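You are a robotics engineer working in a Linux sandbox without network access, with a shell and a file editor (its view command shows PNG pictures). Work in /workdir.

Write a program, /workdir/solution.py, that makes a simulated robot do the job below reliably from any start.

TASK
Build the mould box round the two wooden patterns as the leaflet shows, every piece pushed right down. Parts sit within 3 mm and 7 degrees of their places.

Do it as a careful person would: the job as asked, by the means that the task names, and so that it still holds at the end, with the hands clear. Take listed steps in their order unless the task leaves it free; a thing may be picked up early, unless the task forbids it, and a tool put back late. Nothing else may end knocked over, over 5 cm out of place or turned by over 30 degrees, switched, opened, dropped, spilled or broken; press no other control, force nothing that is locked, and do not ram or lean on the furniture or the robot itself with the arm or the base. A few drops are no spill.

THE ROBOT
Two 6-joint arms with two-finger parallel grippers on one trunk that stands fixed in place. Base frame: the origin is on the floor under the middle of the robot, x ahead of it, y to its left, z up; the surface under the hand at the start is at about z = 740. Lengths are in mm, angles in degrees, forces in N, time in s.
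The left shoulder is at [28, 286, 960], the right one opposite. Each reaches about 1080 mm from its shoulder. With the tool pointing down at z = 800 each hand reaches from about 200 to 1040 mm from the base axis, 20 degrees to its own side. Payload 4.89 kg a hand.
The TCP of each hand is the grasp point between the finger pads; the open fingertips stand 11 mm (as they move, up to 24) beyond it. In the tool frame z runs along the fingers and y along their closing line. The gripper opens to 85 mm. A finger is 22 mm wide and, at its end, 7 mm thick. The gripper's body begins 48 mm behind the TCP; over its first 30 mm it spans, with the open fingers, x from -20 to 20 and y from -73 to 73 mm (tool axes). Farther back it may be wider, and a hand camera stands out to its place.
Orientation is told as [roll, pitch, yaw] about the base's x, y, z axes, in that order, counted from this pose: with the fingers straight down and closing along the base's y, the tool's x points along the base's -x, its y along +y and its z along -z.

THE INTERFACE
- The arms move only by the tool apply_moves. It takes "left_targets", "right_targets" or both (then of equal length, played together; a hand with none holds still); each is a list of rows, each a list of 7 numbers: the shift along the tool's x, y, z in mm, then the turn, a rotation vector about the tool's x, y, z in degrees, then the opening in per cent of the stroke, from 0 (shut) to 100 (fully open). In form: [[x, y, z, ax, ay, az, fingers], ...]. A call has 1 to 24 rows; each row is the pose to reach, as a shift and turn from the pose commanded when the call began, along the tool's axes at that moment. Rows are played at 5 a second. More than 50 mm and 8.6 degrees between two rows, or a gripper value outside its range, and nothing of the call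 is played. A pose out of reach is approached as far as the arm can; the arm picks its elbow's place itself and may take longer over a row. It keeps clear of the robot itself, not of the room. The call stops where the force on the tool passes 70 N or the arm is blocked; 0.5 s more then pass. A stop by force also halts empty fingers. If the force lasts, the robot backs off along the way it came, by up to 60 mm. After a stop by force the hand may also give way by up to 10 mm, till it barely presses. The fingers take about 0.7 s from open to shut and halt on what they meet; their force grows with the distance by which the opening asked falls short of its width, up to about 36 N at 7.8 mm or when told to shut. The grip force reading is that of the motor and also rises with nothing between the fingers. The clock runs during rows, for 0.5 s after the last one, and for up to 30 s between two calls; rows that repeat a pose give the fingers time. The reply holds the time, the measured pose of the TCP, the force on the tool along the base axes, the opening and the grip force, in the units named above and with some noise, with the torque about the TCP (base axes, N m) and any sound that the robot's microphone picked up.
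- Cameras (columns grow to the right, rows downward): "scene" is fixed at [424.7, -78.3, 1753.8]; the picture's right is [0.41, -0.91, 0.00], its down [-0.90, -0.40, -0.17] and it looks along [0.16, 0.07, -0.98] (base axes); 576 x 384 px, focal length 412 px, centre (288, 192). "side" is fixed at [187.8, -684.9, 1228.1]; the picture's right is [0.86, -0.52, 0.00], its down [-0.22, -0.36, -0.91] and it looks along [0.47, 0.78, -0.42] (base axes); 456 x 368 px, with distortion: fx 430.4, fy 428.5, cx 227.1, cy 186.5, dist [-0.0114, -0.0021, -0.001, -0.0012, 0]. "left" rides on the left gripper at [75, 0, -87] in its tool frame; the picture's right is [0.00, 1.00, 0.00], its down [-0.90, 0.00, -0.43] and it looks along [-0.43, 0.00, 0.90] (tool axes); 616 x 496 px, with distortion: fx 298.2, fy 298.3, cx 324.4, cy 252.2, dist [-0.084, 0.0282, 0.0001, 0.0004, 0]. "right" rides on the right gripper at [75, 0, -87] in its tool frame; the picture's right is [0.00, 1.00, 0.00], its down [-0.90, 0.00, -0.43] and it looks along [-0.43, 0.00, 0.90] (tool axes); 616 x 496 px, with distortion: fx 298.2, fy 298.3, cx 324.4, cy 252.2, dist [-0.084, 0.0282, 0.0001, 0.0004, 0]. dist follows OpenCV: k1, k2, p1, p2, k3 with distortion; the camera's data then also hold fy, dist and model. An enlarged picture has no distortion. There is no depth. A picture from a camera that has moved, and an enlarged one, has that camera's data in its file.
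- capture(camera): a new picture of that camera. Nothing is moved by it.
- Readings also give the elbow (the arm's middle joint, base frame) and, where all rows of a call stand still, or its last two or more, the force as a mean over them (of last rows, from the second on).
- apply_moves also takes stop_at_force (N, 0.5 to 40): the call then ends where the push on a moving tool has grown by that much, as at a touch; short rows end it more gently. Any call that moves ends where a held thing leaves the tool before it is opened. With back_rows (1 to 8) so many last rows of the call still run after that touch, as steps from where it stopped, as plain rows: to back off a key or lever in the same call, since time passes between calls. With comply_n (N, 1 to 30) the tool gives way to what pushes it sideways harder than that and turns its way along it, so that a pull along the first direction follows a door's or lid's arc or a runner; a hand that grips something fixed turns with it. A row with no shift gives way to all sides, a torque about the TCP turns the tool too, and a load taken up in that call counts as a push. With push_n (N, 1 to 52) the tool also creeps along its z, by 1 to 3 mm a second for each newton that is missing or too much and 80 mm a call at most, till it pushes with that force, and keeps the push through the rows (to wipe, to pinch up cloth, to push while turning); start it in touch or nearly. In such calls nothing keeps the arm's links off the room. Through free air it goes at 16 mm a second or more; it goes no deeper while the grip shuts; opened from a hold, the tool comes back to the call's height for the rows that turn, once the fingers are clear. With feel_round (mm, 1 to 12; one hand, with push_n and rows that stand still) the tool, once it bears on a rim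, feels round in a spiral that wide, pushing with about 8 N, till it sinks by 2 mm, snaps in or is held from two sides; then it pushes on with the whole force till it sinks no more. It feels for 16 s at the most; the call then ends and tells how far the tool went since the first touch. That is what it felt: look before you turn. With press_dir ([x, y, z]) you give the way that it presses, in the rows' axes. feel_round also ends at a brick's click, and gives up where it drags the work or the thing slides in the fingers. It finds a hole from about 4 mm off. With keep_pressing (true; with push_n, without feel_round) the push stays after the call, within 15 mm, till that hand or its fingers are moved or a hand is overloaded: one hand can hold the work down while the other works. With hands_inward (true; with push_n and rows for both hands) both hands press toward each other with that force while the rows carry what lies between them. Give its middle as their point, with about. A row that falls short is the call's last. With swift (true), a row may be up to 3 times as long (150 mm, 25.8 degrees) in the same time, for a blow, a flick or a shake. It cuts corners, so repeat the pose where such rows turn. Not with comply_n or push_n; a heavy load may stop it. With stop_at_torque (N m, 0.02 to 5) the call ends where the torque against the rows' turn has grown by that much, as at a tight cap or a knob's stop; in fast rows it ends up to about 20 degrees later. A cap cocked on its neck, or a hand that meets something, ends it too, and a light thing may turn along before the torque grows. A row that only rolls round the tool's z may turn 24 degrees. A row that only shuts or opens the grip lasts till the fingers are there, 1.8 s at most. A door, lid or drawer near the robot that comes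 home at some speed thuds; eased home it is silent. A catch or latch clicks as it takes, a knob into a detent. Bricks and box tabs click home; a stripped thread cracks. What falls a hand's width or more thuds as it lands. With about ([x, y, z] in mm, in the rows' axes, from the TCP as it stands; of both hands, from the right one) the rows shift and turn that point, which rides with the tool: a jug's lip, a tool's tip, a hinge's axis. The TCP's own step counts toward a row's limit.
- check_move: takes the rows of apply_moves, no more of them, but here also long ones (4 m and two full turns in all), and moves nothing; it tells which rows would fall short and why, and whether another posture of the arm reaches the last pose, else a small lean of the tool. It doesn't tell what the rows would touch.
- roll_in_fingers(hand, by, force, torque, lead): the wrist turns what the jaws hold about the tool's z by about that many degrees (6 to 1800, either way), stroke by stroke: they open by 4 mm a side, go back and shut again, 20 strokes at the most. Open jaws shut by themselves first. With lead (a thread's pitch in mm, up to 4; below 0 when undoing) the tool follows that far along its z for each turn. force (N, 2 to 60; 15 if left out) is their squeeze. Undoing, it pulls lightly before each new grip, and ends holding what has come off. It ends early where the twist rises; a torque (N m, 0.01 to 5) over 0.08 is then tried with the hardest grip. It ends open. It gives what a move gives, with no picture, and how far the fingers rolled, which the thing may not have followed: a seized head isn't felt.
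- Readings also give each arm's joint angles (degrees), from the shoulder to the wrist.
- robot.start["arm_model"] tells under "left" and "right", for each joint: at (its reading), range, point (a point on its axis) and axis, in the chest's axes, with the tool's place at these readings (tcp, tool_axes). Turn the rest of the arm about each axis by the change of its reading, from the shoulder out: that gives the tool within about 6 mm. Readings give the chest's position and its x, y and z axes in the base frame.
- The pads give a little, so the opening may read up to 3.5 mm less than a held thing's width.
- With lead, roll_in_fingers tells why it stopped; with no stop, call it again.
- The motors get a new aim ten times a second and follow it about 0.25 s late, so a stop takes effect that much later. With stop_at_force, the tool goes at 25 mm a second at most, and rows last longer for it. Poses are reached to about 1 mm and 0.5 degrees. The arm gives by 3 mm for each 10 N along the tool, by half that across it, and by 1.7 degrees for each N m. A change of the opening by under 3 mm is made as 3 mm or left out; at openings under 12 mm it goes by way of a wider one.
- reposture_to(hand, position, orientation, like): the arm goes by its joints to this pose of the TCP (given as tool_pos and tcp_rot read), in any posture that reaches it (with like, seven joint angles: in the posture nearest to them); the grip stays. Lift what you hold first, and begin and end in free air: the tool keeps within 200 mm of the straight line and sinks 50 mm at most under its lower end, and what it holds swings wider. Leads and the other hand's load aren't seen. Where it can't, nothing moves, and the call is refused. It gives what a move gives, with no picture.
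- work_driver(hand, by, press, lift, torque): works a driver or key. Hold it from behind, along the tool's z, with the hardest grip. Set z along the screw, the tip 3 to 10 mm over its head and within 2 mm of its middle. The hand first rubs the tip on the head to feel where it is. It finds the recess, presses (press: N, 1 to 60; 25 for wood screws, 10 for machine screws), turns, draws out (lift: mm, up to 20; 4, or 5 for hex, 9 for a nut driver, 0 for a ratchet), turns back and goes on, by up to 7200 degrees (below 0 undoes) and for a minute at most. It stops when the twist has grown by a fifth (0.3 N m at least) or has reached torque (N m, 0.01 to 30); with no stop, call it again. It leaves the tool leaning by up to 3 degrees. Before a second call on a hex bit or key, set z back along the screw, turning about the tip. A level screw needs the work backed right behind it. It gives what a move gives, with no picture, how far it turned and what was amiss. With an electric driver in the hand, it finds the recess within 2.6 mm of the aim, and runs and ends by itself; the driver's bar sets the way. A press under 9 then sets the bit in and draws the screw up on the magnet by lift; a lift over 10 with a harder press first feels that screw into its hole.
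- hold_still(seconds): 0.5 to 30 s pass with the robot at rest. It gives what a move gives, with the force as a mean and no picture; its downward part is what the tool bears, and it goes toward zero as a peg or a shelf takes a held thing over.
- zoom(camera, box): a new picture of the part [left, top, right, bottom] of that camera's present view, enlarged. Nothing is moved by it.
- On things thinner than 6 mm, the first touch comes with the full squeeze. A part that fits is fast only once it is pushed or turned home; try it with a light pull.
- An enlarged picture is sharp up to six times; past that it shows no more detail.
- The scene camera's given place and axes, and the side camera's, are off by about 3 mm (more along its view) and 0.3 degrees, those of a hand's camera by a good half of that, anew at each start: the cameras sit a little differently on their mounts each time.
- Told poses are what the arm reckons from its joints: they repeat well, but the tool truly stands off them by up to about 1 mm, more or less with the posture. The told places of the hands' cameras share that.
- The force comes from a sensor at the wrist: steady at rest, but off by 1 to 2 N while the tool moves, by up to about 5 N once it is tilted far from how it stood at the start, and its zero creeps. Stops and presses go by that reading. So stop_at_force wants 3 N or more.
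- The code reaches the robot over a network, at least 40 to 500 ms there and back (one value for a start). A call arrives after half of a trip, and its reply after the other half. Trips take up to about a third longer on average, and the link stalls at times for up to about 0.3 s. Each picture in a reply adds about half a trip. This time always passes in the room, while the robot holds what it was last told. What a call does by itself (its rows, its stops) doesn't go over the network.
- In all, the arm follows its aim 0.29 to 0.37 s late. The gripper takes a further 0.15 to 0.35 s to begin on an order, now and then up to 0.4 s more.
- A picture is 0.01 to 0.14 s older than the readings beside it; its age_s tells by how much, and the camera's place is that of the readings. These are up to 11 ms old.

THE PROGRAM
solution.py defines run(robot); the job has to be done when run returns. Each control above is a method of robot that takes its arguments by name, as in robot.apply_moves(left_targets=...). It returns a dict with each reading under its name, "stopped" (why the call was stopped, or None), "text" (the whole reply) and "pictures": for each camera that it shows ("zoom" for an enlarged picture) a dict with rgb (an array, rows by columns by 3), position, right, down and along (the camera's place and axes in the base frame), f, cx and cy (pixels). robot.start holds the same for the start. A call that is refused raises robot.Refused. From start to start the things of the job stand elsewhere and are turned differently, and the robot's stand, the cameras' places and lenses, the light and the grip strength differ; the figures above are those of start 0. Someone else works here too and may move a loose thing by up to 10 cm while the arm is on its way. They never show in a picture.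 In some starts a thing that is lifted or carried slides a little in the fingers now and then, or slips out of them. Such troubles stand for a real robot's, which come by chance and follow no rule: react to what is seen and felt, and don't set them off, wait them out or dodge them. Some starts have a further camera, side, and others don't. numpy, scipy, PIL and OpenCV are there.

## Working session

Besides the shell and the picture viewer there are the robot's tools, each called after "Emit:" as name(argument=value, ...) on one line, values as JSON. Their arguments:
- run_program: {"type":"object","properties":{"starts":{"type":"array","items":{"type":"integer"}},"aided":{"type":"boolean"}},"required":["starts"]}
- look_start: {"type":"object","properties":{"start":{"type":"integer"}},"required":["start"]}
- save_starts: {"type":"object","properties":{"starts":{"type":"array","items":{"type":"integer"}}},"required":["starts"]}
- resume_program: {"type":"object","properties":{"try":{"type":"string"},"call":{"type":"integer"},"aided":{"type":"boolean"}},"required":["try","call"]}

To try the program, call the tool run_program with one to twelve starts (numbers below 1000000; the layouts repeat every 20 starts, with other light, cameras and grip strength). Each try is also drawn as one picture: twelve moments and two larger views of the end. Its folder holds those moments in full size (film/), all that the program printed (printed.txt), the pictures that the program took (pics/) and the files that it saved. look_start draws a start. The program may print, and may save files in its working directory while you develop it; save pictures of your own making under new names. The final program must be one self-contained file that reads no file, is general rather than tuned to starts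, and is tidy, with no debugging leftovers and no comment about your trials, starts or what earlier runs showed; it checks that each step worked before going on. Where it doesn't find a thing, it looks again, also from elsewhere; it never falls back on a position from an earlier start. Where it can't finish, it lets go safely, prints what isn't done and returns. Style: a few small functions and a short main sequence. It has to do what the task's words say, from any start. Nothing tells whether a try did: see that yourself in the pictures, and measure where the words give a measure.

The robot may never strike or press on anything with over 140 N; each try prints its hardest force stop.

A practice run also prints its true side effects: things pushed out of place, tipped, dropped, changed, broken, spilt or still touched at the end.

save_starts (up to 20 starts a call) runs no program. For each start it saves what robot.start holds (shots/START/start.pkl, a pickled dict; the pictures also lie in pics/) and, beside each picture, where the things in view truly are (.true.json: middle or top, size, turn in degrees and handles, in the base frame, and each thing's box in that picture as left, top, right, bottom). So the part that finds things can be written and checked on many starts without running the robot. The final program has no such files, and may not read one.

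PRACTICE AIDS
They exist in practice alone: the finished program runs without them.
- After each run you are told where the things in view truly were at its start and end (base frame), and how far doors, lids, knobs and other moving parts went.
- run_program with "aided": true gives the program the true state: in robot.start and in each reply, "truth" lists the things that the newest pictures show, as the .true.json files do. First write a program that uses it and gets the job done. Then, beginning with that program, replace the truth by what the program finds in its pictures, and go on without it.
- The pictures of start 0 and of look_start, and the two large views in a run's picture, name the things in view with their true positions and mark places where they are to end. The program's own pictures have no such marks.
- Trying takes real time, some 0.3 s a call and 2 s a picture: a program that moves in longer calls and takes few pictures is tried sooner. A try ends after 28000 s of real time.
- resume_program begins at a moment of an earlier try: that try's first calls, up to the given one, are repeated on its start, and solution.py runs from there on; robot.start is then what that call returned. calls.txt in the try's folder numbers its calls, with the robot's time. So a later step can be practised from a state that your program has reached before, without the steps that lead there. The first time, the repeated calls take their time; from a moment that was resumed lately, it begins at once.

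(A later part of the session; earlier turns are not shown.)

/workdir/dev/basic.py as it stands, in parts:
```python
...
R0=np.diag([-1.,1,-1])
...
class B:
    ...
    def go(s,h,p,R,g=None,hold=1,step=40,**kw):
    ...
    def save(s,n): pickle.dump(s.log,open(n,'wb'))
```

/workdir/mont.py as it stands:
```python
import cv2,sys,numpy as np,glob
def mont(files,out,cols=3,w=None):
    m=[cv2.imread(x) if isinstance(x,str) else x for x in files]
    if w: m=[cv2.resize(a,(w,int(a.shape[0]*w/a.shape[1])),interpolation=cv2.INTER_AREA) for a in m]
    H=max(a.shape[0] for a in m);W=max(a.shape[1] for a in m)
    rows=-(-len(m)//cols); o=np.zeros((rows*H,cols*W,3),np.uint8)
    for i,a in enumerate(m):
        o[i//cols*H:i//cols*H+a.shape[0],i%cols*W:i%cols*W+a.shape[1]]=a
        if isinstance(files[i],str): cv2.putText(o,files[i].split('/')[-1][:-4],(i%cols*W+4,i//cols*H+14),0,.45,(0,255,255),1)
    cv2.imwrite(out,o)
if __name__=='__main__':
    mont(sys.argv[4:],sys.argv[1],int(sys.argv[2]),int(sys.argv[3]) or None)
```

View /workdir/start0/pics/000_scene.png

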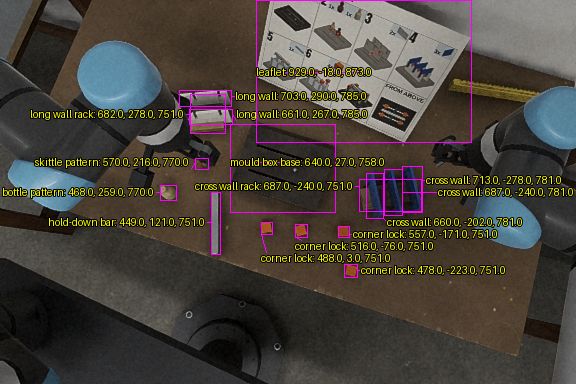

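```bash
cd /workdir; ls shots/0 shots/0/pics; python3 - <<'E'
import json,pickle
for n in (0,7):
    t=json.load(open(f'shots/{n}/pics/000_scene.true.json'))
    print(json.dumps(t)[:3000])
s=pickle.load(open('shots/0/start.pkl','rb'))
print(s.keys()); print(s['pictures'].keys()); print({k:v for k,v in s['pictures']['left'].items() if k!='rgb'})
print(s['arm_model'])
E
```

```text
shots/0:
pics
start.pkl

shots/0/pics:
000_left.json
000_left.png
000_left.true.json
000_right.json
000_right.png
000_right.true.json
000_scene.json
000_scene.png
000_scene.true.json
000_side.json
000_side.png
000_side.true.json
{"time_s": 0.0, "things": [{"name": "mould box base", "centre": [640.0, 27.0, 758.0], "size": [220.0, 160.0, 36.0], "yaw": -84.0, "tilt": 0, "foot_top_z": [740.0, 776.0], "box": [230, 124, 335, 212]}, {"name": "bottle pattern", "centre": [468.0, 259.0, 770.0], "size": [32.0, 31.0, 60.0], "yaw": -3.0, "tilt": 0, "foot_top_z": [740.0, 800.0], "box": [160, 185, 176, 200]}, {"name": "skittle pattern", "centre": [570.0, 216.0, 770.0], "size": [33.0, 33.0, 60.0], "yaw": -24.0, "tilt": 0, "foot_top_z": [740.0, 800.0], "box": [195, 158, 208, 169]}, {"name": "long wall", "centre": [661.0, 267.0, 785.0], "size": [160.0, 6.0, 78.0], "yaw": -60.0, "tilt": 0, "foot_top_z": [746.0, 824.0], "box": [189, 109, 232, 124]}, {"name": "long wall", "centre": [703.0, 290.0, 785.0], "size": [160.0, 6.0, 78.0], "yaw": -60.0, "tilt": 0, "foot_top_z": [746.0, 824.0], "box": [179, 90, 231, 106]}, {"name": "cross wall", "centre": [660.0, -202.0, 781.0], "size": [100.0, 6.0, 70.0], "yaw": 35.0, "tilt": 0, "foot_top_z": [746.0, 816.0], "box": [366, 173, 383, 218]}, {"name": "cross wall", "centre": [687.0, -240.0, 781.0], "size": [100.0, 6.0, 70.0], "yaw": 35.0, "tilt": 0, "foot_top_z": [746.0, 816.0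], "box": [384, 169, 402, 215]}, {"name": "cross wall", "centre": [713.0, -278.0, 781.0], "size": [100.0, 6.0, 70.0], "yaw": 35.0, "tilt": 0, "foot_top_z": [746.0, 816.0], "box": [402, 166, 422, 212]}, {"name": "hold-down bar", "centre": [449.0, 121.0, 751.0], "size": [150.0, 16.0, 22.0], "yaw": 25.0, "tilt": 0, "foot_top_z": [740.0, 762.0], "box": [211, 192, 220, 254]}, {"name": "corner lock", "centre": [516.0, -76.0, 751.0], "size": [24.0, 24.0, 22.0], "yaw": 41.0, "tilt": 0, "foot_top_z": [740.0, 762.0], "box": [295, 224, 307, 237]}, {"name": "corner lock", "centre": [557.0, -171.0, 751.0], "size": [24.0, 24.0, 22.0], "yaw": 24.0, "tilt": 0, "foot_top_z": [740.0, 762.0], "box": [338, 226, 349, 237]}, {"name": "corner lock", "centre": [488.0, 3.0, 751.0], "size": [24.0, 24.0, 22.0], "yaw": -56.0, "tilt": 0, "foot_top_z": [740.0, 762.0], "box": [261, 222, 272, 234]}, {"name": "corner lock", "centre": [478.0, -223.0, 751.0], "size": [24.0, 24.0, 22.0], "yaw": -82.0, "tilt": 0, "foot_top_z": [740.0, 762.0], "box": [344, 264, 357, 277]}, {"name": "cross wall rack", "centre": [687.0, -240.0, 751.0], "size": [140.0, 52.0, 22.0], "yaw": -55.0, "tilt": 0, "foot_top_z": [740.0, 762.0], "box": [359, 179, 421, 211]}, {"name": "long wall rack", "centre": [682.0, 278.0, 751.0], "size": [120.0, 90.0, 22.0], "yaw": -60.0, "tilt": 0, "foot_top_z": [740.0, 762.0], "box": [190, 94, 225, 133]}, {"name": "leaflet", "centre": [929.0, -18.0, 873.0], "size": [420.0, 193.0, 265.0], "yaw": -91.0, "tilt": 0, "foot_top_z": [740.0, 1005.0], "box": [256, 0, 471, 142]}]}
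{"time_s": 0.0, "things": [{"name": "mould box base", "centre": [568.0, -99.0, 758.0], "size": [220.0, 160.0, 36.0], "yaw": -96.0, "tilt": 0, "foot_top_z": [740.0, 776.0], "box": [259, 137, 359, 238]}, {"name": "bottle pattern", "centre": [513.0, 84.0, 770.0], "size": [32.0, 31.0, 60.0], "yaw": -53.0, "tilt": 0, "foot_top_z": [740.0, 800.0], "box": [242, 138, 254, 156]}, {"name": "skittle pattern", "centre": [419.0, 78.0, 770.0], "size": [33.0, 33.0, 60.0], "yaw": 50.0, "tilt": 0, "foot_top_z": [740.0, 800.0], "box": [213, 159, 226, 176]}, {"name": "long wall", "centre": [639.0, 146.0, 785.0], "size": [160.0, 6.0, 78.0], "yaw": -85.0, "tilt": 0, "foot_top_z": [746.0, 824.0], "box": [248, 74, 292, 127]}, {"name": "long wall", "centre": [686.0, 151.0, 785.0], "size": [160.0, 6.0, 78.0], "yaw": -85.0, "tilt": 0, "foot_top_z": [746.0, 824.0], "box": [263, 78, 305, 117]}, {"name": "cross wall", "centre": [508.0, -292.0, 781.0], "size": [100.0, 6.0, 70.0], "yaw": -22.0, "tilt": 0, "foot_top_z": [746.0, 816.0], "box": [320, 245, 364, 266]}, {"name": "cross wall", "centre": [492.0, -335.0, 781.0], "size": [100.0, 6.0, 70.0], "yaw": -22.0, "tilt": 0, "foot_top_z": [746.0, 816.0], "box": [326, 264, 372, 285]}, {"name": "cross wall", "centre": [475.0, -377.0, 781.0], "size": [100.0, 6.0, 70.0], "yaw": -22.0, "tilt": 0, "foot_top_z": [746.0, 816.0], "box": [333, 284, 380, 304]}, {"name": "hold-down bar", "centre": [701.0, -235.0, 751.0], "size": [150.0, 16.0, 22.0], "yaw": -120.0, "tilt": 0, "foot_top_z": [740.0, 762.0], "box": [372, 166, 393, 224]}, {"name": "corner lock", "centre": [443.0, -83.0, 751.0], "size": [24.0, 24.0, 22.0], "yaw": 82.0, "tilt": 0, "foot_top_z": [740.0, 762.0], "box": [259, 203, 272, 217]}, {"name": "corner lock", "centre": [423.0, -3.0, 751.0], "size": [24.0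, 24.0, 22.0], "yaw": -112.0, "tilt": 0, "foot_top_z": [740.0, 762.0], "box": [234, 185, 246, 199]}, {"name": "corner lock", "centre": [370.0, -371.0, 751.0], "size": [24.0, 24.0, 22.0], "yaw": 176.0, "tilt": 0, "foot_top_z": [740.0, 762.0], "box": [310, 315, 325, 331]}, {"name": "corner lock", "centre": [577.0, -355.0, 751.0], "size": [24.0, 24.0, 22.0], "yaw": -103.0, "tilt": 0, "foot_top_z": [740.0, 762.0], "box": [372, 254, 387, 268]}, {"name": "long wall rack", "centre": [662.0, 149.0, 751.0], "size": [120.0, 90.0, 22.0], "yaw": -85.0, "tilt": 0, "foot_top_z": [740.0, 762.0], "box": [250, 84, 299, 128]}, {"name": "cross wall rack", "centre": [492.0, -335.0, 751.0], "size": [140.0, 52.0, 22.0], "yaw": -112.0, "tilt": 0, "foot_top_z": [740.0, 762.0], "box": [326, 245, 368, 310]}, {"name": "leaflet", "centre": [897.0, -57.0, 873.0], "size": [420.0, 193.0, 265.0], "yaw": -90.0, "tilt": 0, "foot_top_z": [740.0, 1005.0], "box": [314, 0, 506, 181]}]}
dict_keys(['stopped', 'text', 'time_s', 'left_tool_pos', 'left_tcp_rot', 'left_wrist_force', 'left_ft_torque', 'left_finger_gap', 'left_gripper_force', 'left_joint angles', 'left_elbow', 'right_tool_pos', 'right_tcp_rot', 'right_wrist_force', 'right_ft_torque', 'right_finger_gap', 'right_gripper_force', 'right_joint angles', 'right_elbow', 'chest position', 'chest axes', 'pictures', 'arm_model'])
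dict_keys(['scene', 'right', 'left', 'side'])
{'position': array([ 459.8,  167.9, 1147.4]), 'right': array([ 1.e-04,  1.e+00, -1.e-03]), 'down': array([9.033e-01, 3.000e-04, 4.290e-01]), 'along': array([ 0.429 , -0.001 , -0.9033]), 'f': 298.2, 'cx': 324.4, 'cy': 252.2, 'fy': 298.3, 'dist': array([-0.084 ,  0.0282,  0.0001,  0.0004,  0.    ]), 'model': 'radial', 'age_s': 0.02}
{'left': {'at': [13.52, 4.99, 0.0, 96.89, 101.9, 89.97, 13.55], 'range': [[-170.0, 170.0], [-95.0, 112.0], [0.0, 0.0], [2.0, 164.0], [-66.0, 273.0], [-170.0, 170.0], [-175.0, 175.0]], 'point': [[60.0, 420.0, 0.0], [27.7, 285.8, 0.0], [27.7, 285.8, 0.0], [94.3, 404.5, 423.4], [467.3, 314.9, 342.7], [437.6, 191.4, 342.7], [534.9, 168.0, 242.7]], 'axis': [[0.0, 0.0, -1.0], [0.2337, 0.9723, 0.0], [0.0, 0.0, 0.0], [0.2337, 0.9723, 0.0], [-0.2337, -0.9723, 0.0], [0.9723, -0.2337, 0.0004], [-0.0003, 0.0005, 1.0]], 'slides': [False, False, False, False, False, False, False], 'tcp': [534.9, 167.9, 100.7], 'tool_axes': [[-1.0, -0.0006, -0.0003], [-0.0006, 1.0, -0.0005], [0.0003, -0.0005, -1.0]]}, 'right': {'at': [-1.82, 24.68, 0.0, 79.94, 104.61, 89.99, -1.79], 'range': [[-170.0, 170.0], [-95.0, 112.0], [0.0, 0.0], [2.0, 164.0], [-66.0, 273.0], [-170.0, 170.0], [-175.0, 175.0]], 'point': [[60.0, -420.0, 0.0], [64.4, -282.1, 0.0], [64.4, -282.1, 0.0], [237.6, -418.6, 386.2], [616.7, -430.7, 287.3], [620.7, -303.8, 287.3], [720.7, -306.9, 187.2]], 'axis': [[0.0, 0.0, 1.0], [0.0318, 0.9995, 0.0], [0.0, 0.0, 0.0], [0.0318, 0.9995, 0.0], [-0.0318, -0.9995, 0.0], [-0.9995, 0.0318, 0.0001], [-0.0001, 0.0002, -1.0]], 'slides': [False, False, False, False, False, False, False], 'tcp': [720.6, -306.9, 45.2], 'tool_axes': [[-1.0, 0.0006, 0.0001], [0.0006, 1.0, 0.0002], [-0.0001, 0.0002, -1.0]]}}
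```

```bash
cd /workdir; ls runs/002_start0/pics runs/003_start0/pics | head -60; cat runs/002_start0/calls.txt | head -20
```

```text
runs/002_start0/pics:
000_left.json
000_left.png
000_right.json
000_right.png
000_scene.json
000_scene.png
000_side.json
000_side.png
003_scene.json
003_scene.png
004_zoom.json
004_zoom.png
005_zoom.json
005_zoom.png
006_zoom.json
006_zoom.png
007_zoom.json
007_zoom.png
009_right.json
009_right.png

runs/003_start0/pics:
000_left.json
000_left.png
000_right.json
000_right.png
000_scene.json
000_scene.png
000_side.json
000_side.png
003_side.json
003_side.png
004_zoom.json
004_zoom.png
005_zoom.json
005_zoom.png
006_zoom.json
006_zoom.png
007_zoom.json
007_zoom.png
009_side.json
009_side.png
010_zoom.json
010_zoom.png
011_zoom.json
011_zoom.png
012_zoom.json
012_zoom.png
013_zoom.json
013_zoom.png
016_left.json
016_left.png
017_zoom.json
017_zoom.png
018_left.json
018_left.png
019_zoom.json
019_zoom.png
021_left.json
1 1.9 s apply_moves
2 3.7 s apply_moves
3 3.8 s capture
4 4.0 s zoom
5 4.2 s zoom
6 4.4 s zoom
7 4.6 s zoom
8 7.5 s apply_moves
9 7.6 s capture
```

```bash
cd /workdir; python3 mont.py /tmp/m.png 2 700 runs/002_start0/pics/003_scene.png runs/002_start0/pics/004_zoom.png runs/002_start0/pics/009_right.png runs/003_start0/pics/004_zoom.png
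```

```text
(no output)
```

View /tmp/m.png

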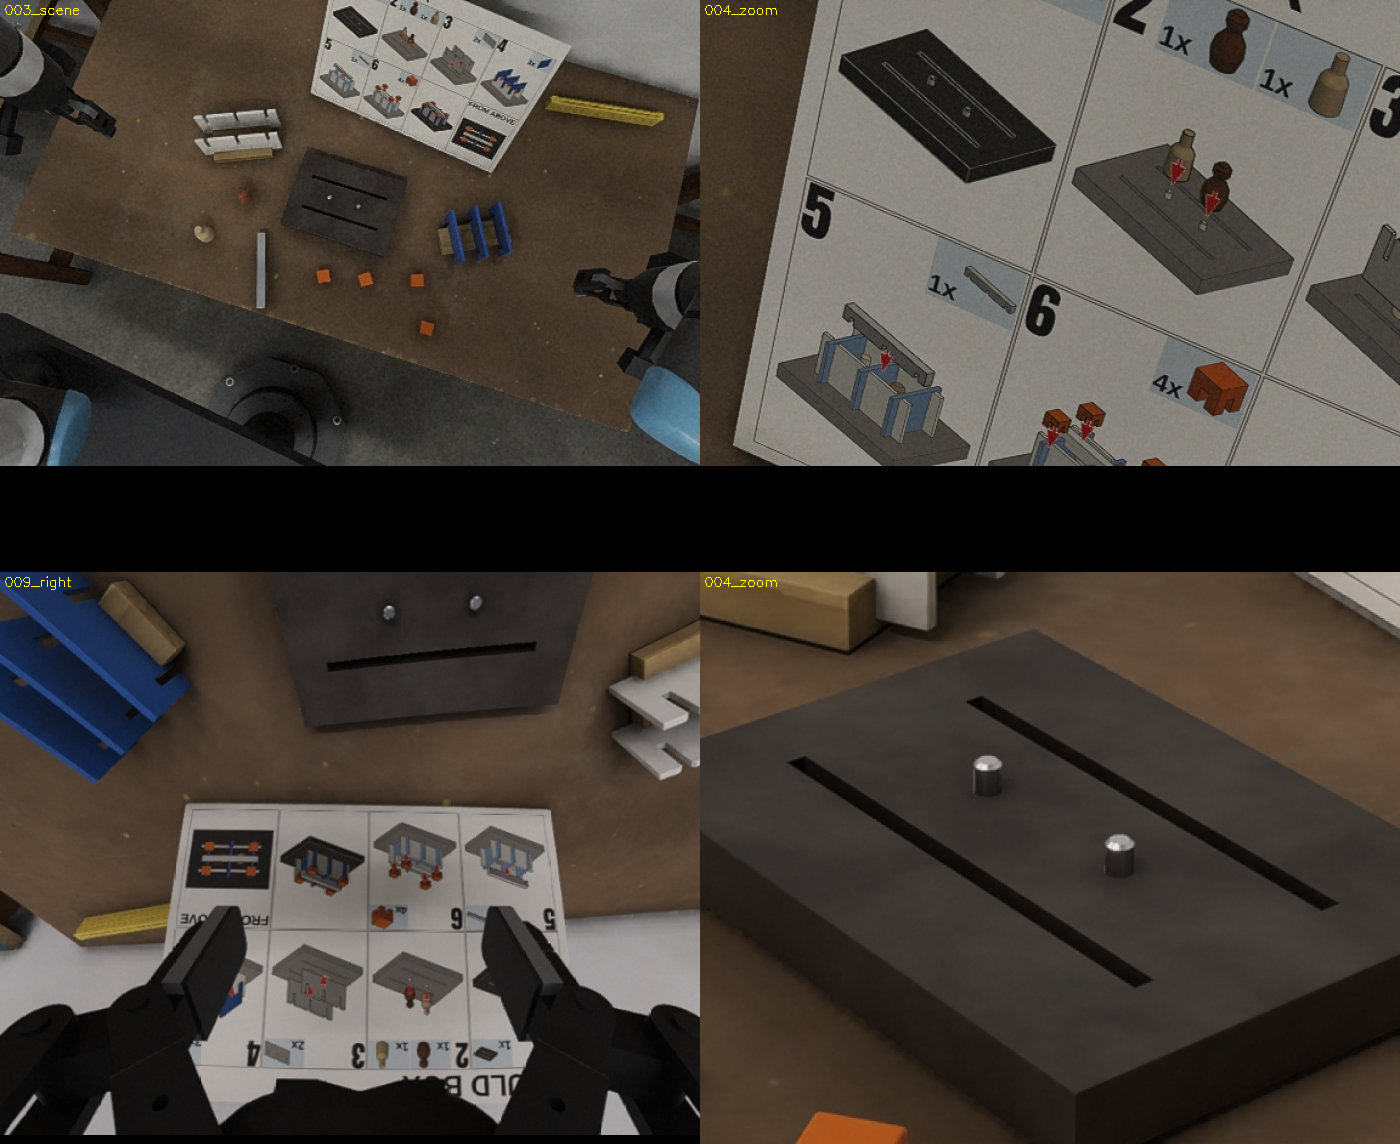

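```bash
cd /workdir; python3 - <<'E'
import pickle,numpy as np
for n in range(20):
    s=pickle.load(open(f'shots/{n}/start.pkl','rb')); p=s['pictures']
    c=p['scene']; print(n,c['rgb'].shape,np.round(c['position']),np.round(c['along'],2),np.round(c['right'],2),c['f'],c.get('dist'),'| L',p['left']['rgb'].shape,p['left']['f'],np.round(s['left_tool_pos']),np.round(s['right_tool_pos']),s['left_tcp_rot'],np.round(s['chest position']),'side' in p)
E
cat dev/basic.py > solution.py; cat >> solution.py <<'E'
def run(robot):
    b=B(robot)
    for h,s in (('left',1),('right',-1)):
        b.go(h,[450,600*s,1050],R0,100,hold=2)
    c=robot.capture(camera='scene')['pictures']['scene']; H,W=c['rgb'].shape[:2]
    b.log.append(robot.zoom(camera='scene',box=[0,0,W,H])['pictures']['zoom'])
    b.save('scene.pkl')
E
```

```text
0 (384, 576, 3) [ 425.  -78. 1754.] [ 0.16  0.07 -0.98] [ 0.41 -0.91  0.  ] 412.0 None | L (496, 616, 3) 298.2 [ 535.  168. 1061.] [ 721. -307. 1005.] [0.0, 0.0, 0.0] [  0.   0. 960.] True
1 (384, 576, 3) [ 237.  -35. 1748.] [ 0.24 -0.02 -0.97] [-0.07 -1.    0.  ] 471.1 None | L (496, 616, 3) 298.2 [ 656.  159. 1013.] [ 492. -352. 1083.] [0.0, 0.0, 0.0] [ -0.   0. 960.] True
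2 (384, 576, 3) [  87.  -45. 1716.] [ 0.32  0.1  -0.94] [ 0.31 -0.95  0.  ] 450.3 None | L (496, 616, 3) 298.2 [ 582.  193. 1033.] [ 538. -254. 1037.] [0.0, 0.0, 0.0] [  0.  -0. 960.] True
3 (384, 576, 3) [ 244. -166. 1729.] [ 0.21  0.2  -0.96] [ 0.7  -0.71  0.  ] 361.5 None | L (496, 616, 3) 298.2 [ 600.  260. 1033.] [ 615. -270. 1024.] [0.1, 0.0, -0.1] [  0.  -0. 960.] True
4 (384, 576, 3) [ 240.  -81. 1728.] [ 0.25  0.15 -0.96] [ 0.53 -0.85  0.  ] 437.3 None | L (496, 616, 3) 298.2 [646. 280. 994.] [ 672. -175. 1011.] [0.0, 0.0, 0.0] [ -0.  -0. 960.] True
5 (384, 576, 3) [ 323. -317. 1701.] [ 0.17  0.34 -0.93] [ 0.89 -0.45  0.  ] 390.0 None | L (496, 616, 3) 298.2 [ 539.  154. 1010.] [ 634. -268. 1072.] [0.0, 0.0, 0.0] [  0.   0. 960.] True
6 (384, 576, 3) [ 327. -165. 1825.] [ 0.19  0.08 -0.98] [ 0.39 -0.92  0.  ] 374.8 None | L (496, 616, 3) 298.2 [ 618.  148. 1003.] [ 678. -365. 1057.] [0.0, -0.1, 0.0] [ -0.  -0. 960.] True
7 (384, 576, 3) [ 275. -386. 1726.] [ 0.23  0.29 -0.93] [ 0.78 -0.62  0.  ] 410.3 None | L (496, 616, 3) 298.2 [ 560.   32. 1027.] [ 557. -513. 1079.] [0.0, 0.0, 0.0] [  0.  -0. 960.] True
8 (384, 576, 3) [ 198.  141. 1784.] [ 0.27 -0.08 -0.96] [-0.29 -0.96  0.  ] 359.5 None | L (496, 616, 3) 298.2 [ 521.  297. 1085.] [ 540. -153. 1004.] [0.0, 0.0, 0.0] [  0.  -0. 960.] True
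9 (384, 576, 3) [ 294.  -69. 1839.] [ 0.16  0.05 -0.99] [ 0.3  -0.95  0.  ] 421.8 None | L (496, 616, 3) 298.2 [ 594.  189. 1083.] [ 626. -304. 1058.] [0.0, -0.1, 0.0] [  0.  -0. 960.] True
10 (384, 576, 3) [ 317. -105. 1764.] [ 0.25  0.08 -0.96] [ 0.29 -0.96  0.  ] 492.4 None | L (496, 616, 3) 298.2 [ 649.  281. 1088.] [ 644. -367. 1060.] [0.0, 0.0, 0.0] [ -0.  -0. 960.] True
11 (384, 576, 3) [  95.   12. 1748.] [ 0.36  0.06 -0.93] [ 0.17 -0.98  0.  ] 447.5 None | L (496, 616, 3) 298.2 [ 526.  296. 1047.] [ 617. -230. 1043.] [0.0, 0.0, -0.1] [  0.   0. 960.] True
12 (384, 576, 3) [ 204. -140. 1722.] [ 0.38  0.18 -0.91] [ 0.43 -0.9   0.  ] 514.6 None | L (496, 616, 3) 298.2 [ 674.  262. 1042.] [ 528. -319. 1005.] [0.0, 0.0, 0.0] [ -0.   0. 960.] True
13 (384, 576, 3) [ 200.  -99. 1703.] [ 0.3   0.19 -0.93] [ 0.54 -0.84  0.  ] 396.0 None | L (496, 616, 3) 298.2 [ 659.  241. 1071.] [ 591. -229. 1041.] [0.0, 0.0, 0.0] [ -0.  -0. 960.] True
14 (384, 576, 3) [ 341. -100. 1802.] [ 0.14  0.03 -0.99] [ 0.22 -0.98  0.  ] 436.4 None | L (496, 616, 3) 298.2 [ 534.  171. 1074.] [ 618. -380. 1004.] [0.0, -0.1, 0.0] [ -0.   0. 960.] True
15 (384, 576, 3) [ 335. -271. 1795.] [ 0.18  0.27 -0.95] [ 0.82 -0.57  0.  ] 518.4 None | L (496, 616, 3) 298.2 [ 552.   98. 1022.] [ 667. -428.  998.] [-0.1, 0.0, 0.0] [ -0.   0. 960.] True
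16 (384, 576, 3) [ 341.    4. 1743.] [ 0.33  0.03 -0.94] [ 0.08 -1.    0.  ] 521.1 None | L (496, 616, 3) 298.2 [ 656.  262. 1082.] [ 601. -254. 1027.] [0.0, -0.1, 0.0] [  0.  -0. 960.] True
17 (384, 576, 3) [ 355. -290. 1777.] [ 0.16  0.28 -0.95] [ 0.87 -0.49  0.  ] 385.2 None | L (496, 616, 3) 298.2 [ 681.  264. 1010.] [ 622. -382. 1064.] [-0.1, 0.0, 0.0] [ -0.   0. 960.] True
18 (384, 576, 3) [ 220. -104. 1748.] [ 0.25  0.01 -0.97] [ 0.05 -1.    0.  ] 504.7 None | L (496, 616, 3) 298.2 [ 553.   93. 1044.] [ 640. -393. 1052.] [0.0, 0.0, 0.0] [  0.  -0. 960.] True
19 (384, 576, 3) [ 451.  -92. 1747.] [ 0.25  0.14 -0.96] [ 0.48 -0.88  0.  ] 425.5 None | L (496, 616, 3) 298.2 [ 604.  222. 1083.] [ 563. -282. 1067.] [0.0, 0.0, 0.1] [ -0.   0. 960.] True
```

Emit:
run_program(starts=[0,1,2,3,4,5,6,7,8,9])

```text
start 0: the program ran to its end; ended at 7 s after 4 calls; force stops 0; side effects: none; picture: runs/009_start0/film.png
truly, at the start (base frame, mm): mould box base middle [640.0, 27.0, 758.0], turned -84.0 degrees; bottle pattern middle [468.0, 259.0, 770.0], turned -3.0 degrees; skittle pattern middle [570.0, 216.0, 770.0], turned -24.0 degrees; long wall middle [661.0, 267.0, 785.0], turned -60.0 degrees; long wall middle [703.0, 290.0, 785.0], turned -60.0 degrees; cross wall middle [660.0, -202.0, 781.0], turned 35.0 degrees; cross wall middle [687.0, -240.0, 781.0], turned 35.0 degrees; cross wall middle [713.0, -278.0, 781.0], turned 35.0 degrees; hold-down bar middle [449.0, 121.0, 751.0], turned 25.0 degrees; corner lock middle [516.0, -76.0, 751.0], turned 41.0 degrees; corner lock middle [557.0, -171.0, 751.0], turned 24.0 degrees; corner lock middle [488.0, 3.0, 751.0], turned -56.0 degrees; corner lock middle [478.0, -223.0, 751.0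], turned -82.0 degrees; cross wall rack middle [687.0, -240.0, 751.0], turned -55.0 degrees; long wall rack middle [682.0, 278.0, 751.0], turned -60.0 degrees; leaflet middle [929.0, -18.0, 873.0], turned -91.0 degrees
truly, at the end (base frame, mm): mould box base middle [640.0, 27.0, 758.0], turned -84.0 degrees; bottle pattern middle [468.0, 259.0, 770.0], turned -3.0 degrees; skittle pattern middle [570.0, 216.0, 770.0], turned -24.0 degrees; long wall middle [661.0, 267.0, 785.0], turned -60.0 degrees; long wall middle [703.0, 290.0, 785.0], turned -60.0 degrees; cross wall middle [660.0, -202.0, 781.0], turned 35.0 degrees; cross wall middle [687.0, -240.0, 781.0], turned 35.0 degrees; cross wall middle [713.0, -278.0, 781.0], turned 35.0 degrees; hold-down bar middle [449.0, 121.0, 751.0], turned 25.0 degrees; corner lock middle [516.0, -76.0, 751.0], turned 41.0 degrees; corner lock middle [557.0, -171.0, 751.0], turned 24.0 degrees; corner lock middle [488.0, 3.0, 751.0], turned -56.0 degrees; corner lock middle [478.0, -223.0, 751.0], turned -82.0 degrees
left [ 450.  600. 1050.] None [449.6, 599.7, 1049.8] [0.0, 0.0, 0.0] [0.0, -0.2, 0.3] [0.01, 0.01, -0.01] 85.2 0.1
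right [ 450. -600. 1050.] None [449.6, -599.5, 1049.9] [0.0, 0.0, 0.0] [-0.4, 0.6, -0.1] [-0.11, -0.05, 0.0] 85.2 0.0

start 1: the program ran to its end; ended at 7 s after 4 calls; force stops 0; side effects: none; picture: runs/009_start1/film.png
truly, at the start (base frame, mm): mould box base middle [543.0, 18.0, 758.0], turned 5.0 degrees; bottle pattern middle [316.0, 109.0, 770.0], turned -19.0 degrees; skittle pattern middle [376.0, 231.0, 770.0], turned -117.0 degrees; long wall middle [498.0, 258.0, 785.0], turned -105.0 degrees; long wall middle [544.0, 245.0, 785.0], turned -105.0 degrees; cross wall middle [455.0, -131.0, 781.0], turned -28.0 degrees; cross wall middle [433.0, -171.0, 781.0], turned -28.0 degrees; cross wall middle [412.0, -212.0, 781.0], turned -28.0 degrees; hold-down bar middle [317.0, -48.0, 751.0], turned -180.0 degrees; corner lock middle [565.0, -330.0, 751.0], turned 146.0 degrees; corner lock middle [452.0, -307.0, 751.0], turned -132.0 degrees; corner lock middle [563.0, -129.0, 751.0], turned -102.0 degrees; corner lock middle [358.0, -350.0, 751.0], turned -119.0 degrees; leaflet middle [808.0, 28.0, 873.0], turned -84.0 degrees; long wall rack middle [521.0, 252.0, 751.0], turned -105.0 degrees; cross wall rack middle [433.0, -171.0, 751.0], turned -118.0 degrees
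truly, at the end (base frame, mm): mould box base middle [543.0, 18.0, 758.0], turned 5.0 degrees; bottle pattern middle [316.0, 109.0, 770.0], turned -19.0 degrees; skittle pattern middle [376.0, 231.0, 770.0], turned -117.0 degrees; long wall middle [498.0, 258.0, 785.0], turned -105.0 degrees; long wall middle [544.0, 245.0, 785.0], turned -105.0 degrees; cross wall middle [455.0, -131.0, 781.0], turned -28.0 degrees; cross wall middle [433.0, -171.0, 781.0], turned -28.0 degrees; cross wall middle [412.0, -212.0, 781.0], turned -28.0 degrees; hold-down bar middle [317.0, -48.0, 751.0], turned -180.0 degrees; corner lock middle [565.0, -330.0, 751.0], turned 146.0 degrees; corner lock middle [452.0, -307.0, 751.0], turned -132.0 degrees; corner lock middle [563.0, -129.0, 751.0], turned -102.0 degrees; corner lock middle [358.0, -350.0, 751.0], turned -119.0 degrees
left [ 450.  600. 1050.] None [449.7, 599.7, 1049.5] [-0.1, 0.0, 0.0] [0.2, 0.0, 0.0] [0.01, 0.02, 0.02] 85.3 0.0
right [ 450. -600. 1050.] None [449.5, -600.2, 1049.7] [0.1, -0.1, 0.0] [0.1, 0.3, -0.1] [-0.03, 0.03, -0.01] 85.3 0.0

start 2: the program ran to its end; ended at 7 s after 4 calls; force stops 0; side effects: none; picture: runs/009_start2/film.png
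truly, at the start (base frame, mm): mould box base middle [485.0, 66.0, 758.0], turned 87.0 degrees; bottle pattern middle [272.0, 252.0, 770.0], turned -49.0 degrees; skittle pattern middle [293.0, 374.0, 770.0], turned -78.0 degrees; long wall middle [416.0, 341.0, 785.0], turned -70.0 degrees; long wall middle [461.0, 358.0, 785.0], turned -70.0 degrees; cross wall middle [412.0, -169.0, 781.0], turned -1.0 degrees; cross wall middle [411.0, -215.0, 781.0], turned -1.0 degrees; cross wall middle [411.0, -261.0, 781.0], turned -1.0 degrees; hold-down bar middle [462.0, -91.0, 751.0], turned -179.0 degrees; corner lock middle [492.0, -144.0, 751.0], turned 3.0 degrees; corner lock middle [281.0, 33.0, 751.0], turned 62.0 degrees; corner lock middle [267.0, -117.0, 751.0], turned -85.0 degrees; corner lock middle [606.0, -163.0, 751.0], turned 165.0 degrees; leaflet middle [738.0, 110.0, 873.0], turned -85.0 degrees; cross wall rack middle [411.0, -215.0, 751.0], turned -91.0 degrees; long wall rack middle [439.0, 349.0, 751.0], turned -70.0 degrees
truly, at the end (base frame, mm): mould box base middle [485.0, 66.0, 758.0], turned 87.0 degrees; bottle pattern middle [272.0, 252.0, 770.0], turned -49.0 degrees; skittle pattern middle [293.0, 374.0, 770.0], turned -78.0 degrees; long wall middle [416.0, 341.0, 785.0], turned -70.0 degrees; long wall middle [461.0, 358.0, 785.0], turned -70.0 degrees; cross wall middle [412.0, -169.0, 781.0], turned -1.0 degrees; cross wall middle [411.0, -215.0, 781.0], turned -1.0 degrees; cross wall middle [411.0, -261.0, 781.0], turned -1.0 degrees; hold-down bar middle [462.0, -91.0, 751.0], turned -179.0 degrees; corner lock middle [492.0, -144.0, 751.0], turned 3.0 degrees; corner lock middle [281.0, 33.0, 751.0], turned 62.0 degrees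; corner lock middle [267.0, -117.0, 751.0], turned -85.0 degrees; corner lock middle [606.0, -163.0, 751.0], turned 165.0 degrees; long wall rack middle [439.0, 349.0, 751.0], turned -70.0 degrees
left [ 450.  600. 1050.] None [449.4, 600.2, 1049.9] [0.0, 0.0, 0.0] [-0.3, -0.2, 0.3] [0.03, -0.05, 0.0] 85.3 0.1
right [ 450. -600. 1050.] None [450.3, -600.2, 1049.7] [0.0, 0.0, 0.1] [-0.3, 0.4, -0.6] [-0.05, -0.04, 0.0] 85.3 0.0

start 3: the program ran to its end; ended at 7 s after 4 calls; force stops 0; side effects: none; picture: runs/009_start3/film.png
truly, at the start (base frame, mm): mould box base middle [554.0, 129.0, 758.0], turned -87.0 degrees; bottle pattern middle [351.0, 241.0, 770.0], turned -179.0 degrees; skittle pattern middle [341.0, 321.0, 770.0], turned -7.0 degrees; long wall middle [489.0, 365.0, 785.0], turned -95.0 degrees; long wall middle [537.0, 360.0, 785.0], turned -95.0 degrees; cross wall middle [553.0, -99.0, 781.0], turned 23.0 degrees; cross wall middle [571.0, -141.0, 781.0], turned 23.0 degrees; cross wall middle [589.0, -183.0, 781.0], turned 23.0 degrees; hold-down bar middle [375.0, 100.0, 751.0], turned 25.0 degrees; corner lock middle [457.0, -230.0, 751.0], turned 0.0 degrees; corner lock middle [542.0, -17.0, 751.0], turned -142.0 degrees; corner lock middle [474.0, -137.0, 751.0], turned -83.0 degrees; corner lock middle [677.0, -196.0, 751.0], turned -91.0 degrees; cross wall rack middle [571.0, -141.0, 751.0], turned -67.0 degrees; long wall rack middle [513.0, 362.0, 751.0], turned -95.0 degrees; leaflet middle [820.0, 102.0, 873.0], turned -87.0 degrees
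truly, at the end (base frame, mm): mould box base middle [554.0, 129.0, 758.0], turned -87.0 degrees; bottle pattern middle [351.0, 241.0, 770.0], turned -179.0 degrees; skittle pattern middle [341.0, 321.0, 770.0], turned -7.0 degrees; long wall middle [489.0, 365.0, 785.0], turned -95.0 degrees; long wall middle [537.0, 360.0, 785.0], turned -95.0 degrees; cross wall middle [553.0, -99.0, 781.0], turned 23.0 degrees; cross wall middle [571.0, -141.0, 781.0], turned 23.0 degrees; cross wall middle [589.0, -183.0, 781.0], turned 23.0 degrees; hold-down bar middle [375.0, 100.0, 751.0], turned 25.0 degrees; corner lock middle [457.0, -230.0, 751.0], turned 0.0 degrees; corner lock middle [542.0, -17.0, 751.0], turned -142.0 degrees; corner lock middle [474.0, -137.0, 751.0], turned -83.0 degrees; corner lock middle [677.0, -196.0, 751.0], turned -91.0 degrees; long wall rack middle [513.0, 362.0, 751.0], turned -95.0 degrees
left [ 450.  600. 1050.] None [449.6, 600.3, 1049.8] [0.0, 0.0, -0.1] [0.2, 1.0, -0.8] [-0.14, 0.04, 0.0] 85.1 0.1
right [ 450. -600. 1050.] None [450.4, -600.1, 1050.0] [0.0, 0.1, 0.1] [0.0, 0.1, 0.1] [-0.01, -0.01, 0.01] 85.1 0.0

start 4: the program ran to its end; ended at 7 s after 4 calls; force stops 0; side effects: none; picture: runs/009_start4/film.png
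truly, at the start (base frame, mm): mould box base middle [482.0, 98.0, 758.0], turned 13.0 degrees; bottle pattern middle [265.0, 333.0, 770.0], turned -81.0 degrees; skittle pattern middle [346.0, 369.0, 770.0], turned -118.0 degrees; long wall middle [523.0, 318.0, 785.0], turned -77.0 degrees; long wall middle [570.0, 329.0, 785.0], turned -77.0 degrees; cross wall middle [530.0, -134.0, 781.0], turned 3.0 degrees; cross wall middle [532.0, -180.0, 781.0], turned 3.0 degrees; cross wall middle [534.0, -226.0, 781.0], turned 3.0 degrees; hold-down bar middle [357.0, -116.0, 751.0], turned 110.0 degrees; corner lock middle [491.0, -51.0, 751.0], turned -108.0 degrees; corner lock middle [278.0, 110.0, 751.0], turned 120.0 degrees; corner lock middle [451.0, -283.0, 751.0], turned 8.0 degrees; corner lock middle [444.0, -64.0, 751.0], turned 168.0 degrees; long wall rack middle [546.0, 324.0, 751.0], turned -77.0 degrees; cross wall rack middle [532.0, -180.0, 751.0], turned -87.0 degrees; leaflet middle [808.0, 32.0, 873.0], turned -83.0 degrees
truly, at the end (base frame, mm): mould box base middle [482.0, 98.0, 758.0], turned 13.0 degrees; bottle pattern middle [265.0, 333.0, 770.0], turned -81.0 degrees; skittle pattern middle [346.0, 369.0, 770.0], turned -118.0 degrees; long wall middle [523.0, 318.0, 785.0], turned -77.0 degrees; long wall middle [570.0, 329.0, 785.0], turned -77.0 degrees; cross wall middle [530.0, -134.0, 781.0], turned 3.0 degrees; cross wall middle [532.0, -180.0, 781.0], turned 3.0 degrees; cross wall middle [534.0, -226.0, 781.0], turned 3.0 degrees; hold-down bar middle [357.0, -116.0, 751.0], turned 110.0 degrees; corner lock middle [491.0, -51.0, 751.0], turned -108.0 degrees; corner lock middle [278.0, 110.0, 751.0], turned 120.0 degrees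; corner lock middle [451.0, -283.0, 751.0], turned 8.0 degrees; corner lock middle [444.0, -64.0, 751.0], turned 168.0 degrees; long wall rack middle [546.0, 324.0, 751.0], turned -77.0 degrees
left [ 450.  600. 1050.] None [449.1, 599.8, 1050.1] [0.0, 0.0, 0.0] [-0.1, -0.3, 0.2] [0.05, 0.0, 0.0] 85.3 0.0
right [ 450. -600. 1050.] None [449.6, -599.6, 1050.1] [0.0, 0.0, 0.0] [0.0, -0.1, 0.7] [0.0, 0.0, -0.01] 85.3 0.0

start 5: the program ran to its end; ended at 7 s after 4 calls; force stops 0; side effects: none; picture: runs/009_start5/film.png
truly, at the start (base frame, mm): mould box base middle [605.0, -9.0, 758.0], turned -5.0 degrees; bottle pattern middle [415.0, 150.0, 770.0], turned 86.0 degrees; skittle pattern middle [454.0, 279.0, 770.0], turned -103.0 degrees; long wall middle [545.0, 229.0, 785.0], turned -102.0 degrees; long wall middle [592.0, 219.0, 785.0], turned -102.0 degrees; cross wall middle [492.0, -168.0, 781.0], turned 1.0 degrees; cross wall middle [493.0, -214.0, 781.0], turned 1.0 degrees; cross wall middle [494.0, -260.0, 781.0], turned 1.0 degrees; hold-down bar middle [390.0, 37.0, 751.0], turned 176.0 degrees; corner lock middle [477.0, 185.0, 751.0], turned -23.0 degrees; corner lock middle [489.0, -375.0, 751.0], turned 108.0 degrees; corner lock middle [445.0, -70.0, 751.0], turned 38.0 degrees; corner lock middle [629.0, -333.0, 751.0], turned 169.0 degrees; long wall rack middle [568.0, 224.0, 751.0], turned -102.0 degrees; cross wall rack middle [493.0, -214.0, 751.0], turned -89.0 degrees; leaflet middle [891.0, 88.0, 873.0], turned -83.0 degrees
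truly, at the end (base frame, mm): mould box base middle [605.0, -9.0, 758.0], turned -5.0 degrees; bottle pattern middle [415.0, 150.0, 770.0], turned 86.0 degrees; skittle pattern middle [454.0, 279.0, 770.0], turned -103.0 degrees; long wall middle [545.0, 229.0, 785.0], turned -102.0 degrees; long wall middle [592.0, 219.0, 785.0], turned -102.0 degrees; cross wall middle [492.0, -168.0, 781.0], turned 1.0 degrees; cross wall middle [493.0, -214.0, 781.0], turned 1.0 degrees; cross wall middle [494.0, -260.0, 781.0], turned 1.0 degrees; hold-down bar middle [390.0, 37.0, 751.0], turned 176.0 degrees; corner lock middle [477.0, 185.0, 751.0], turned -23.0 degrees; corner lock middle [489.0, -375.0, 751.0], turned 108.0 degrees; corner lock middle [445.0, -70.0, 751.0], turned 38.0 degrees; corner lock middle [629.0, -333.0, 751.0], turned 169.0 degrees
left [ 450.  600. 1050.] None [449.4, 600.0, 1049.5] [0.0, 0.0, 0.0] [-0.1, 0.3, 0.0] [-0.03, -0.02, -0.01] 85.1 0.0
right [ 450. -600. 1050.] None [450.3, -600.2, 1049.1] [0.1, 0.0, -0.2] [0.2, -0.3, 0.0] [0.05, 0.03, 0.0] 85.1 0.0

start 6: the program ran to its end; ended at 7 s after 4 calls; force stops 0; side effects: none; picture: runs/009_start6/film.png
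truly, at the start (base frame, mm): mould box base middle [646.0, 7.0, 758.0], turned -104.0 degrees; bottle pattern middle [549.0, 274.0, 770.0], turned -2.0 degrees; skittle pattern middle [570.0, 353.0, 770.0], turned 55.0 degrees; long wall middle [673.0, 318.0, 785.0], turned -112.0 degrees; long wall middle [717.0, 300.0, 785.0], turned -112.0 degrees; cross wall middle [631.0, -186.0, 781.0], turned -18.0 degrees; cross wall middle [617.0, -230.0, 781.0], turned -18.0 degrees; cross wall middle [603.0, -274.0, 781.0], turned -18.0 degrees; hold-down bar middle [478.0, 58.0, 751.0], turned -70.0 degrees; corner lock middle [490.0, -306.0, 751.0], turned -105.0 degrees; corner lock middle [789.0, -242.0, 751.0], turned 89.0 degrees; corner lock middle [438.0, -107.0, 751.0], turned -85.0 degrees; corner lock middle [859.0, -191.0, 751.0], turned -17.0 degrees; long wall rack middle [695.0, 309.0, 751.0], turned -112.0 degrees; cross wall rack middle [617.0, -230.0, 751.0], turned -108.0 degrees; leaflet middle [924.0, 71.0, 873.0], turned -81.0 degrees
truly, at the end (base frame, mm): mould box base middle [646.0, 7.0, 758.0], turned -104.0 degrees; bottle pattern middle [549.0, 274.0, 770.0], turned -2.0 degrees; skittle pattern middle [570.0, 353.0, 770.0], turned 55.0 degrees; long wall middle [673.0, 318.0, 785.0], turned -112.0 degrees; long wall middle [717.0, 300.0, 785.0], turned -112.0 degrees; cross wall middle [631.0, -186.0, 781.0], turned -18.0 degrees; cross wall middle [617.0, -230.0, 781.0], turned -18.0 degrees; cross wall middle [603.0, -274.0, 781.0], turned -18.0 degrees; hold-down bar middle [478.0, 58.0, 751.0], turned -70.0 degrees; corner lock middle [490.0, -306.0, 751.0], turned -105.0 degrees; corner lock middle [789.0, -242.0, 751.0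], turned 89.0 degrees; corner lock middle [438.0, -107.0, 751.0], turned -85.0 degrees; corner lock middle [859.0, -191.0, 751.0], turned -17.0 degrees
left [ 450.  600. 1050.] None [449.8, 600.2, 1050.2] [0.0, -0.1, 0.0] [0.2, -0.8, 0.1] [0.12, 0.02, -0.01] 85.2 0.1
right [ 450. -600. 1050.] None [449.8, -600.3, 1049.6] [0.0, 0.0, 0.0] [-0.5, 0.4, 0.3] [-0.05, -0.05, 0.0] 85.2 0.1

start 7: the program ran to its end; ended at 6 s after 4 calls; force stops 0; side effects: none; picture: runs/009_start7/film.png
truly, at the start (base frame, mm): mould box base middle [568.0, -99.0, 758.0], turned -96.0 degrees; bottle pattern middle [513.0, 84.0, 770.0], turned -53.0 degrees; skittle pattern middle [419.0, 78.0, 770.0], turned 50.0 degrees; long wall middle [639.0, 146.0, 785.0], turned -85.0 degrees; long wall middle [686.0, 151.0, 785.0], turned -85.0 degrees; cross wall middle [508.0, -292.0, 781.0], turned -22.0 degrees; cross wall middle [492.0, -335.0, 781.0], turned -22.0 degrees; cross wall middle [475.0, -377.0, 781.0], turned -22.0 degrees; hold-down bar middle [701.0, -235.0, 751.0], turned -120.0 degrees; corner lock middle [443.0, -83.0, 751.0], turned 82.0 degrees; corner lock middle [423.0, -3.0, 751.0], turned -112.0 degrees; corner lock middle [370.0, -371.0, 751.0], turned 176.0 degrees; corner lock middle [577.0, -355.0, 751.0], turned -103.0 degrees; long wall rack middle [662.0, 149.0, 751.0], turned -85.0 degrees; cross wall rack middle [492.0, -335.0, 751.0], turned -112.0 degrees; leaflet middle [897.0, -57.0, 873.0], turned -90.0 degrees
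truly, at the end (base frame, mm): mould box base middle [568.0, -99.0, 758.0], turned -96.0 degrees; bottle pattern middle [513.0, 84.0, 770.0], turned -53.0 degrees; skittle pattern middle [419.0, 78.0, 770.0], turned 50.0 degrees; long wall middle [639.0, 146.0, 785.0], turned -85.0 degrees; long wall middle [686.0, 151.0, 785.0], turned -85.0 degrees; cross wall middle [508.0, -292.0, 781.0], turned -22.0 degrees; cross wall middle [492.0, -335.0, 781.0], turned -22.0 degrees; cross wall middle [475.0, -377.0, 781.0], turned -22.0 degrees; hold-down bar middle [701.0, -235.0, 751.0], turned -120.0 degrees; corner lock middle [443.0, -83.0, 751.0], turned 82.0 degrees; corner lock middle [423.0, -3.0, 751.0], turned -112.0 degrees; corner lock middle [370.0, -371.0, 751.0], turned 176.0 degrees; corner lock middle [577.0, -355.0, 751.0], turned -103.0 degrees; cross wall rack middle [492.0, -335.0, 751.0], turned -112.0 degrees
left [ 450.  600. 1050.] None [449.8, 599.8, 1050.3] [0.0, 0.1, 0.0] [-0.2, -0.3, -0.3] [0.04, -0.04, -0.01] 85.2 0.1
right [ 450. -600. 1050.] None [449.5, -599.7, 1049.6] [0.0, -0.1, 0.0] [0.2, -0.1, -0.2] [0.04, 0.04, 0.0] 85.2 0.0

start 8: the program ran to its end; ended at 8 s after 4 calls; force stops 0; side effects: none; picture: runs/009_start8/film.png
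truly, at the start (base frame, mm): mould box base middle [601.0, 57.0, 758.0], turned 50.0 degrees; bottle pattern middle [367.0, 232.0, 770.0], turned 31.0 degrees; skittle pattern middle [439.0, 213.0, 770.0], turned -1.0 degrees; long wall middle [595.0, 327.0, 785.0], turned -79.0 degrees; long wall middle [642.0, 336.0, 785.0], turned -79.0 degrees; cross wall middle [719.0, -141.0, 781.0], turned -1.0 degrees; cross wall middle [718.0, -187.0, 781.0], turned -1.0 degrees; cross wall middle [717.0, -233.0, 781.0], turned -1.0 degrees; hold-down bar middle [392.0, 9.0, 751.0], turned -120.0 degrees; corner lock middle [348.0, 160.0, 751.0], turned 20.0 degrees; corner lock middle [429.0, -294.0, 751.0], turned 179.0 degrees; corner lock middle [370.0, -101.0, 751.0], turned 178.0 degrees; corner lock middle [613.0, -125.0, 751.0], turned 34.0 degrees; cross wall rack middle [718.0, -187.0, 751.0], turned -91.0 degrees; long wall rack middle [619.0, 331.0, 751.0], turned -79.0 degrees; leaflet middle [876.0, 92.0, 873.0], turned -85.0 degrees
truly, at the end (base frame, mm): mould box base middle [601.0, 57.0, 758.0], turned 50.0 degrees; bottle pattern middle [367.0, 232.0, 770.0], turned 31.0 degrees; skittle pattern middle [439.0, 213.0, 770.0], turned -1.0 degrees; long wall middle [595.0, 327.0, 785.0], turned -79.0 degrees; long wall middle [642.0, 336.0, 785.0], turned -79.0 degrees; cross wall middle [719.0, -141.0, 781.0], turned -1.0 degrees; cross wall middle [718.0, -187.0, 781.0], turned -1.0 degrees; cross wall middle [717.0, -233.0, 781.0], turned -1.0 degrees; hold-down bar middle [392.0, 9.0, 751.0], turned -120.0 degrees; corner lock middle [348.0, 160.0, 751.0], turned 20.0 degrees; corner lock middle [429.0, -294.0, 751.0], turned 179.0 degrees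; corner lock middle [370.0, -101.0, 751.0], turned 178.0 degrees; corner lock middle [613.0, -125.0, 751.0], turned 34.0 degrees; long wall rack middle [619.0, 331.0, 751.0], turned -79.0 degrees
left [ 450.  600. 1050.] None [450.0, 600.0, 1050.1] [0.0, 0.0, 0.0] [0.0, 0.5, 0.4] [-0.04, -0.01, -0.03] 85.1 0.0
right [ 450. -600. 1050.] None [449.3, -600.1, 1049.4] [0.0, 0.0, 0.0] [0.3, 0.0, 0.3] [0.01, 0.03, -0.02] 85.1 0.1

start 9: the program ran to its end; ended at 8 s after 4 calls; force stops 0; side effects: none; picture: runs/009_start9/film.png
truly, at the start (base frame, mm): mould box base middle [538.0, -7.0, 758.0], turned -83.0 degrees; bottle pattern middle [540.0, 160.0, 770.0], turned 44.0 degrees; skittle pattern middle [333.0, 268.0, 770.0], turned -48.0 degrees; long wall middle [489.0, 275.0, 785.0], turned -70.0 degrees; long wall middle [534.0, 292.0, 785.0], turned -70.0 degrees; cross wall middle [529.0, -196.0, 781.0], turned -27.0 degrees; cross wall middle [508.0, -237.0, 781.0], turned -27.0 degrees; cross wall middle [487.0, -278.0, 781.0], turned -27.0 degrees; hold-down bar middle [351.0, 105.0, 751.0], turned 76.0 degrees; corner lock middle [392.0, -75.0, 751.0], turned -136.0 degrees; corner lock middle [404.0, -231.0, 751.0], turned 6.0 degrees; corner lock middle [691.0, -36.0, 751.0], turned -66.0 degrees; corner lock middle [722.0, -334.0, 751.0], turned -9.0 degrees; cross wall rack middle [508.0, -237.0, 751.0], turned -117.0 degrees; long wall rack middle [512.0, 284.0, 751.0], turned -70.0 degrees; leaflet middle [850.0, 43.0, 873.0], turned -86.0 degrees
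truly, at the end (base frame, mm): mould box base middle [538.0, -7.0, 758.0], turned -83.0 degrees; bottle pattern middle [540.0, 160.0, 770.0], turned 44.0 degrees; skittle pattern middle [333.0, 268.0, 770.0], turned -48.0 degrees; long wall middle [489.0, 275.0, 785.0], turned -70.0 degrees; long wall middle [534.0, 292.0, 785.0], turned -70.0 degrees; cross wall middle [529.0, -196.0, 781.0], turned -27.0 degrees; cross wall middle [508.0, -237.0, 781.0], turned -27.0 degrees; cross wall middle [487.0, -278.0, 781.0], turned -27.0 degrees; hold-down bar middle [351.0, 105.0, 751.0], turned 76.0 degrees; corner lock middle [392.0, -75.0, 751.0], turned -136.0 degrees; corner lock middle [404.0, -231.0, 751.0], turned 6.0 degrees; corner lock middle [691.0, -36.0, 751.0], turned -66.0 degrees; corner lock middle [722.0, -334.0, 751.0], turned -9.0 degrees; long wall rack middle [512.0, 284.0, 751.0], turned -70.0 degrees
left [ 450.  600. 1050.] None [449.9, 600.1, 1050.1] [0.0, -0.1, 0.0] [-0.4, -0.6, 0.3] [0.08, -0.07, 0.02] 85.1 0.1
right [ 450. -600. 1050.] None [450.0, -600.4, 1049.5] [0.0, 0.0, 0.0] [0.3, -0.2, 0.0] [0.04, 0.06, 0.01] 85.1 0.1
```

```bash
cd /workdir; python3 - <<'E'
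import pickle,cv2
from mont import mont
ims=[cv2.cvtColor(pickle.load(open(f'runs/009_start{n}/scene.pkl','rb'))[0]['rgb'],cv2.COLOR_RGB2BGR) for n in range(1,10)]
print(ims[0].shape)
mont(ims,'/tmp/m.png',3,576)
E
```

```text
(384, 576, 3)
```

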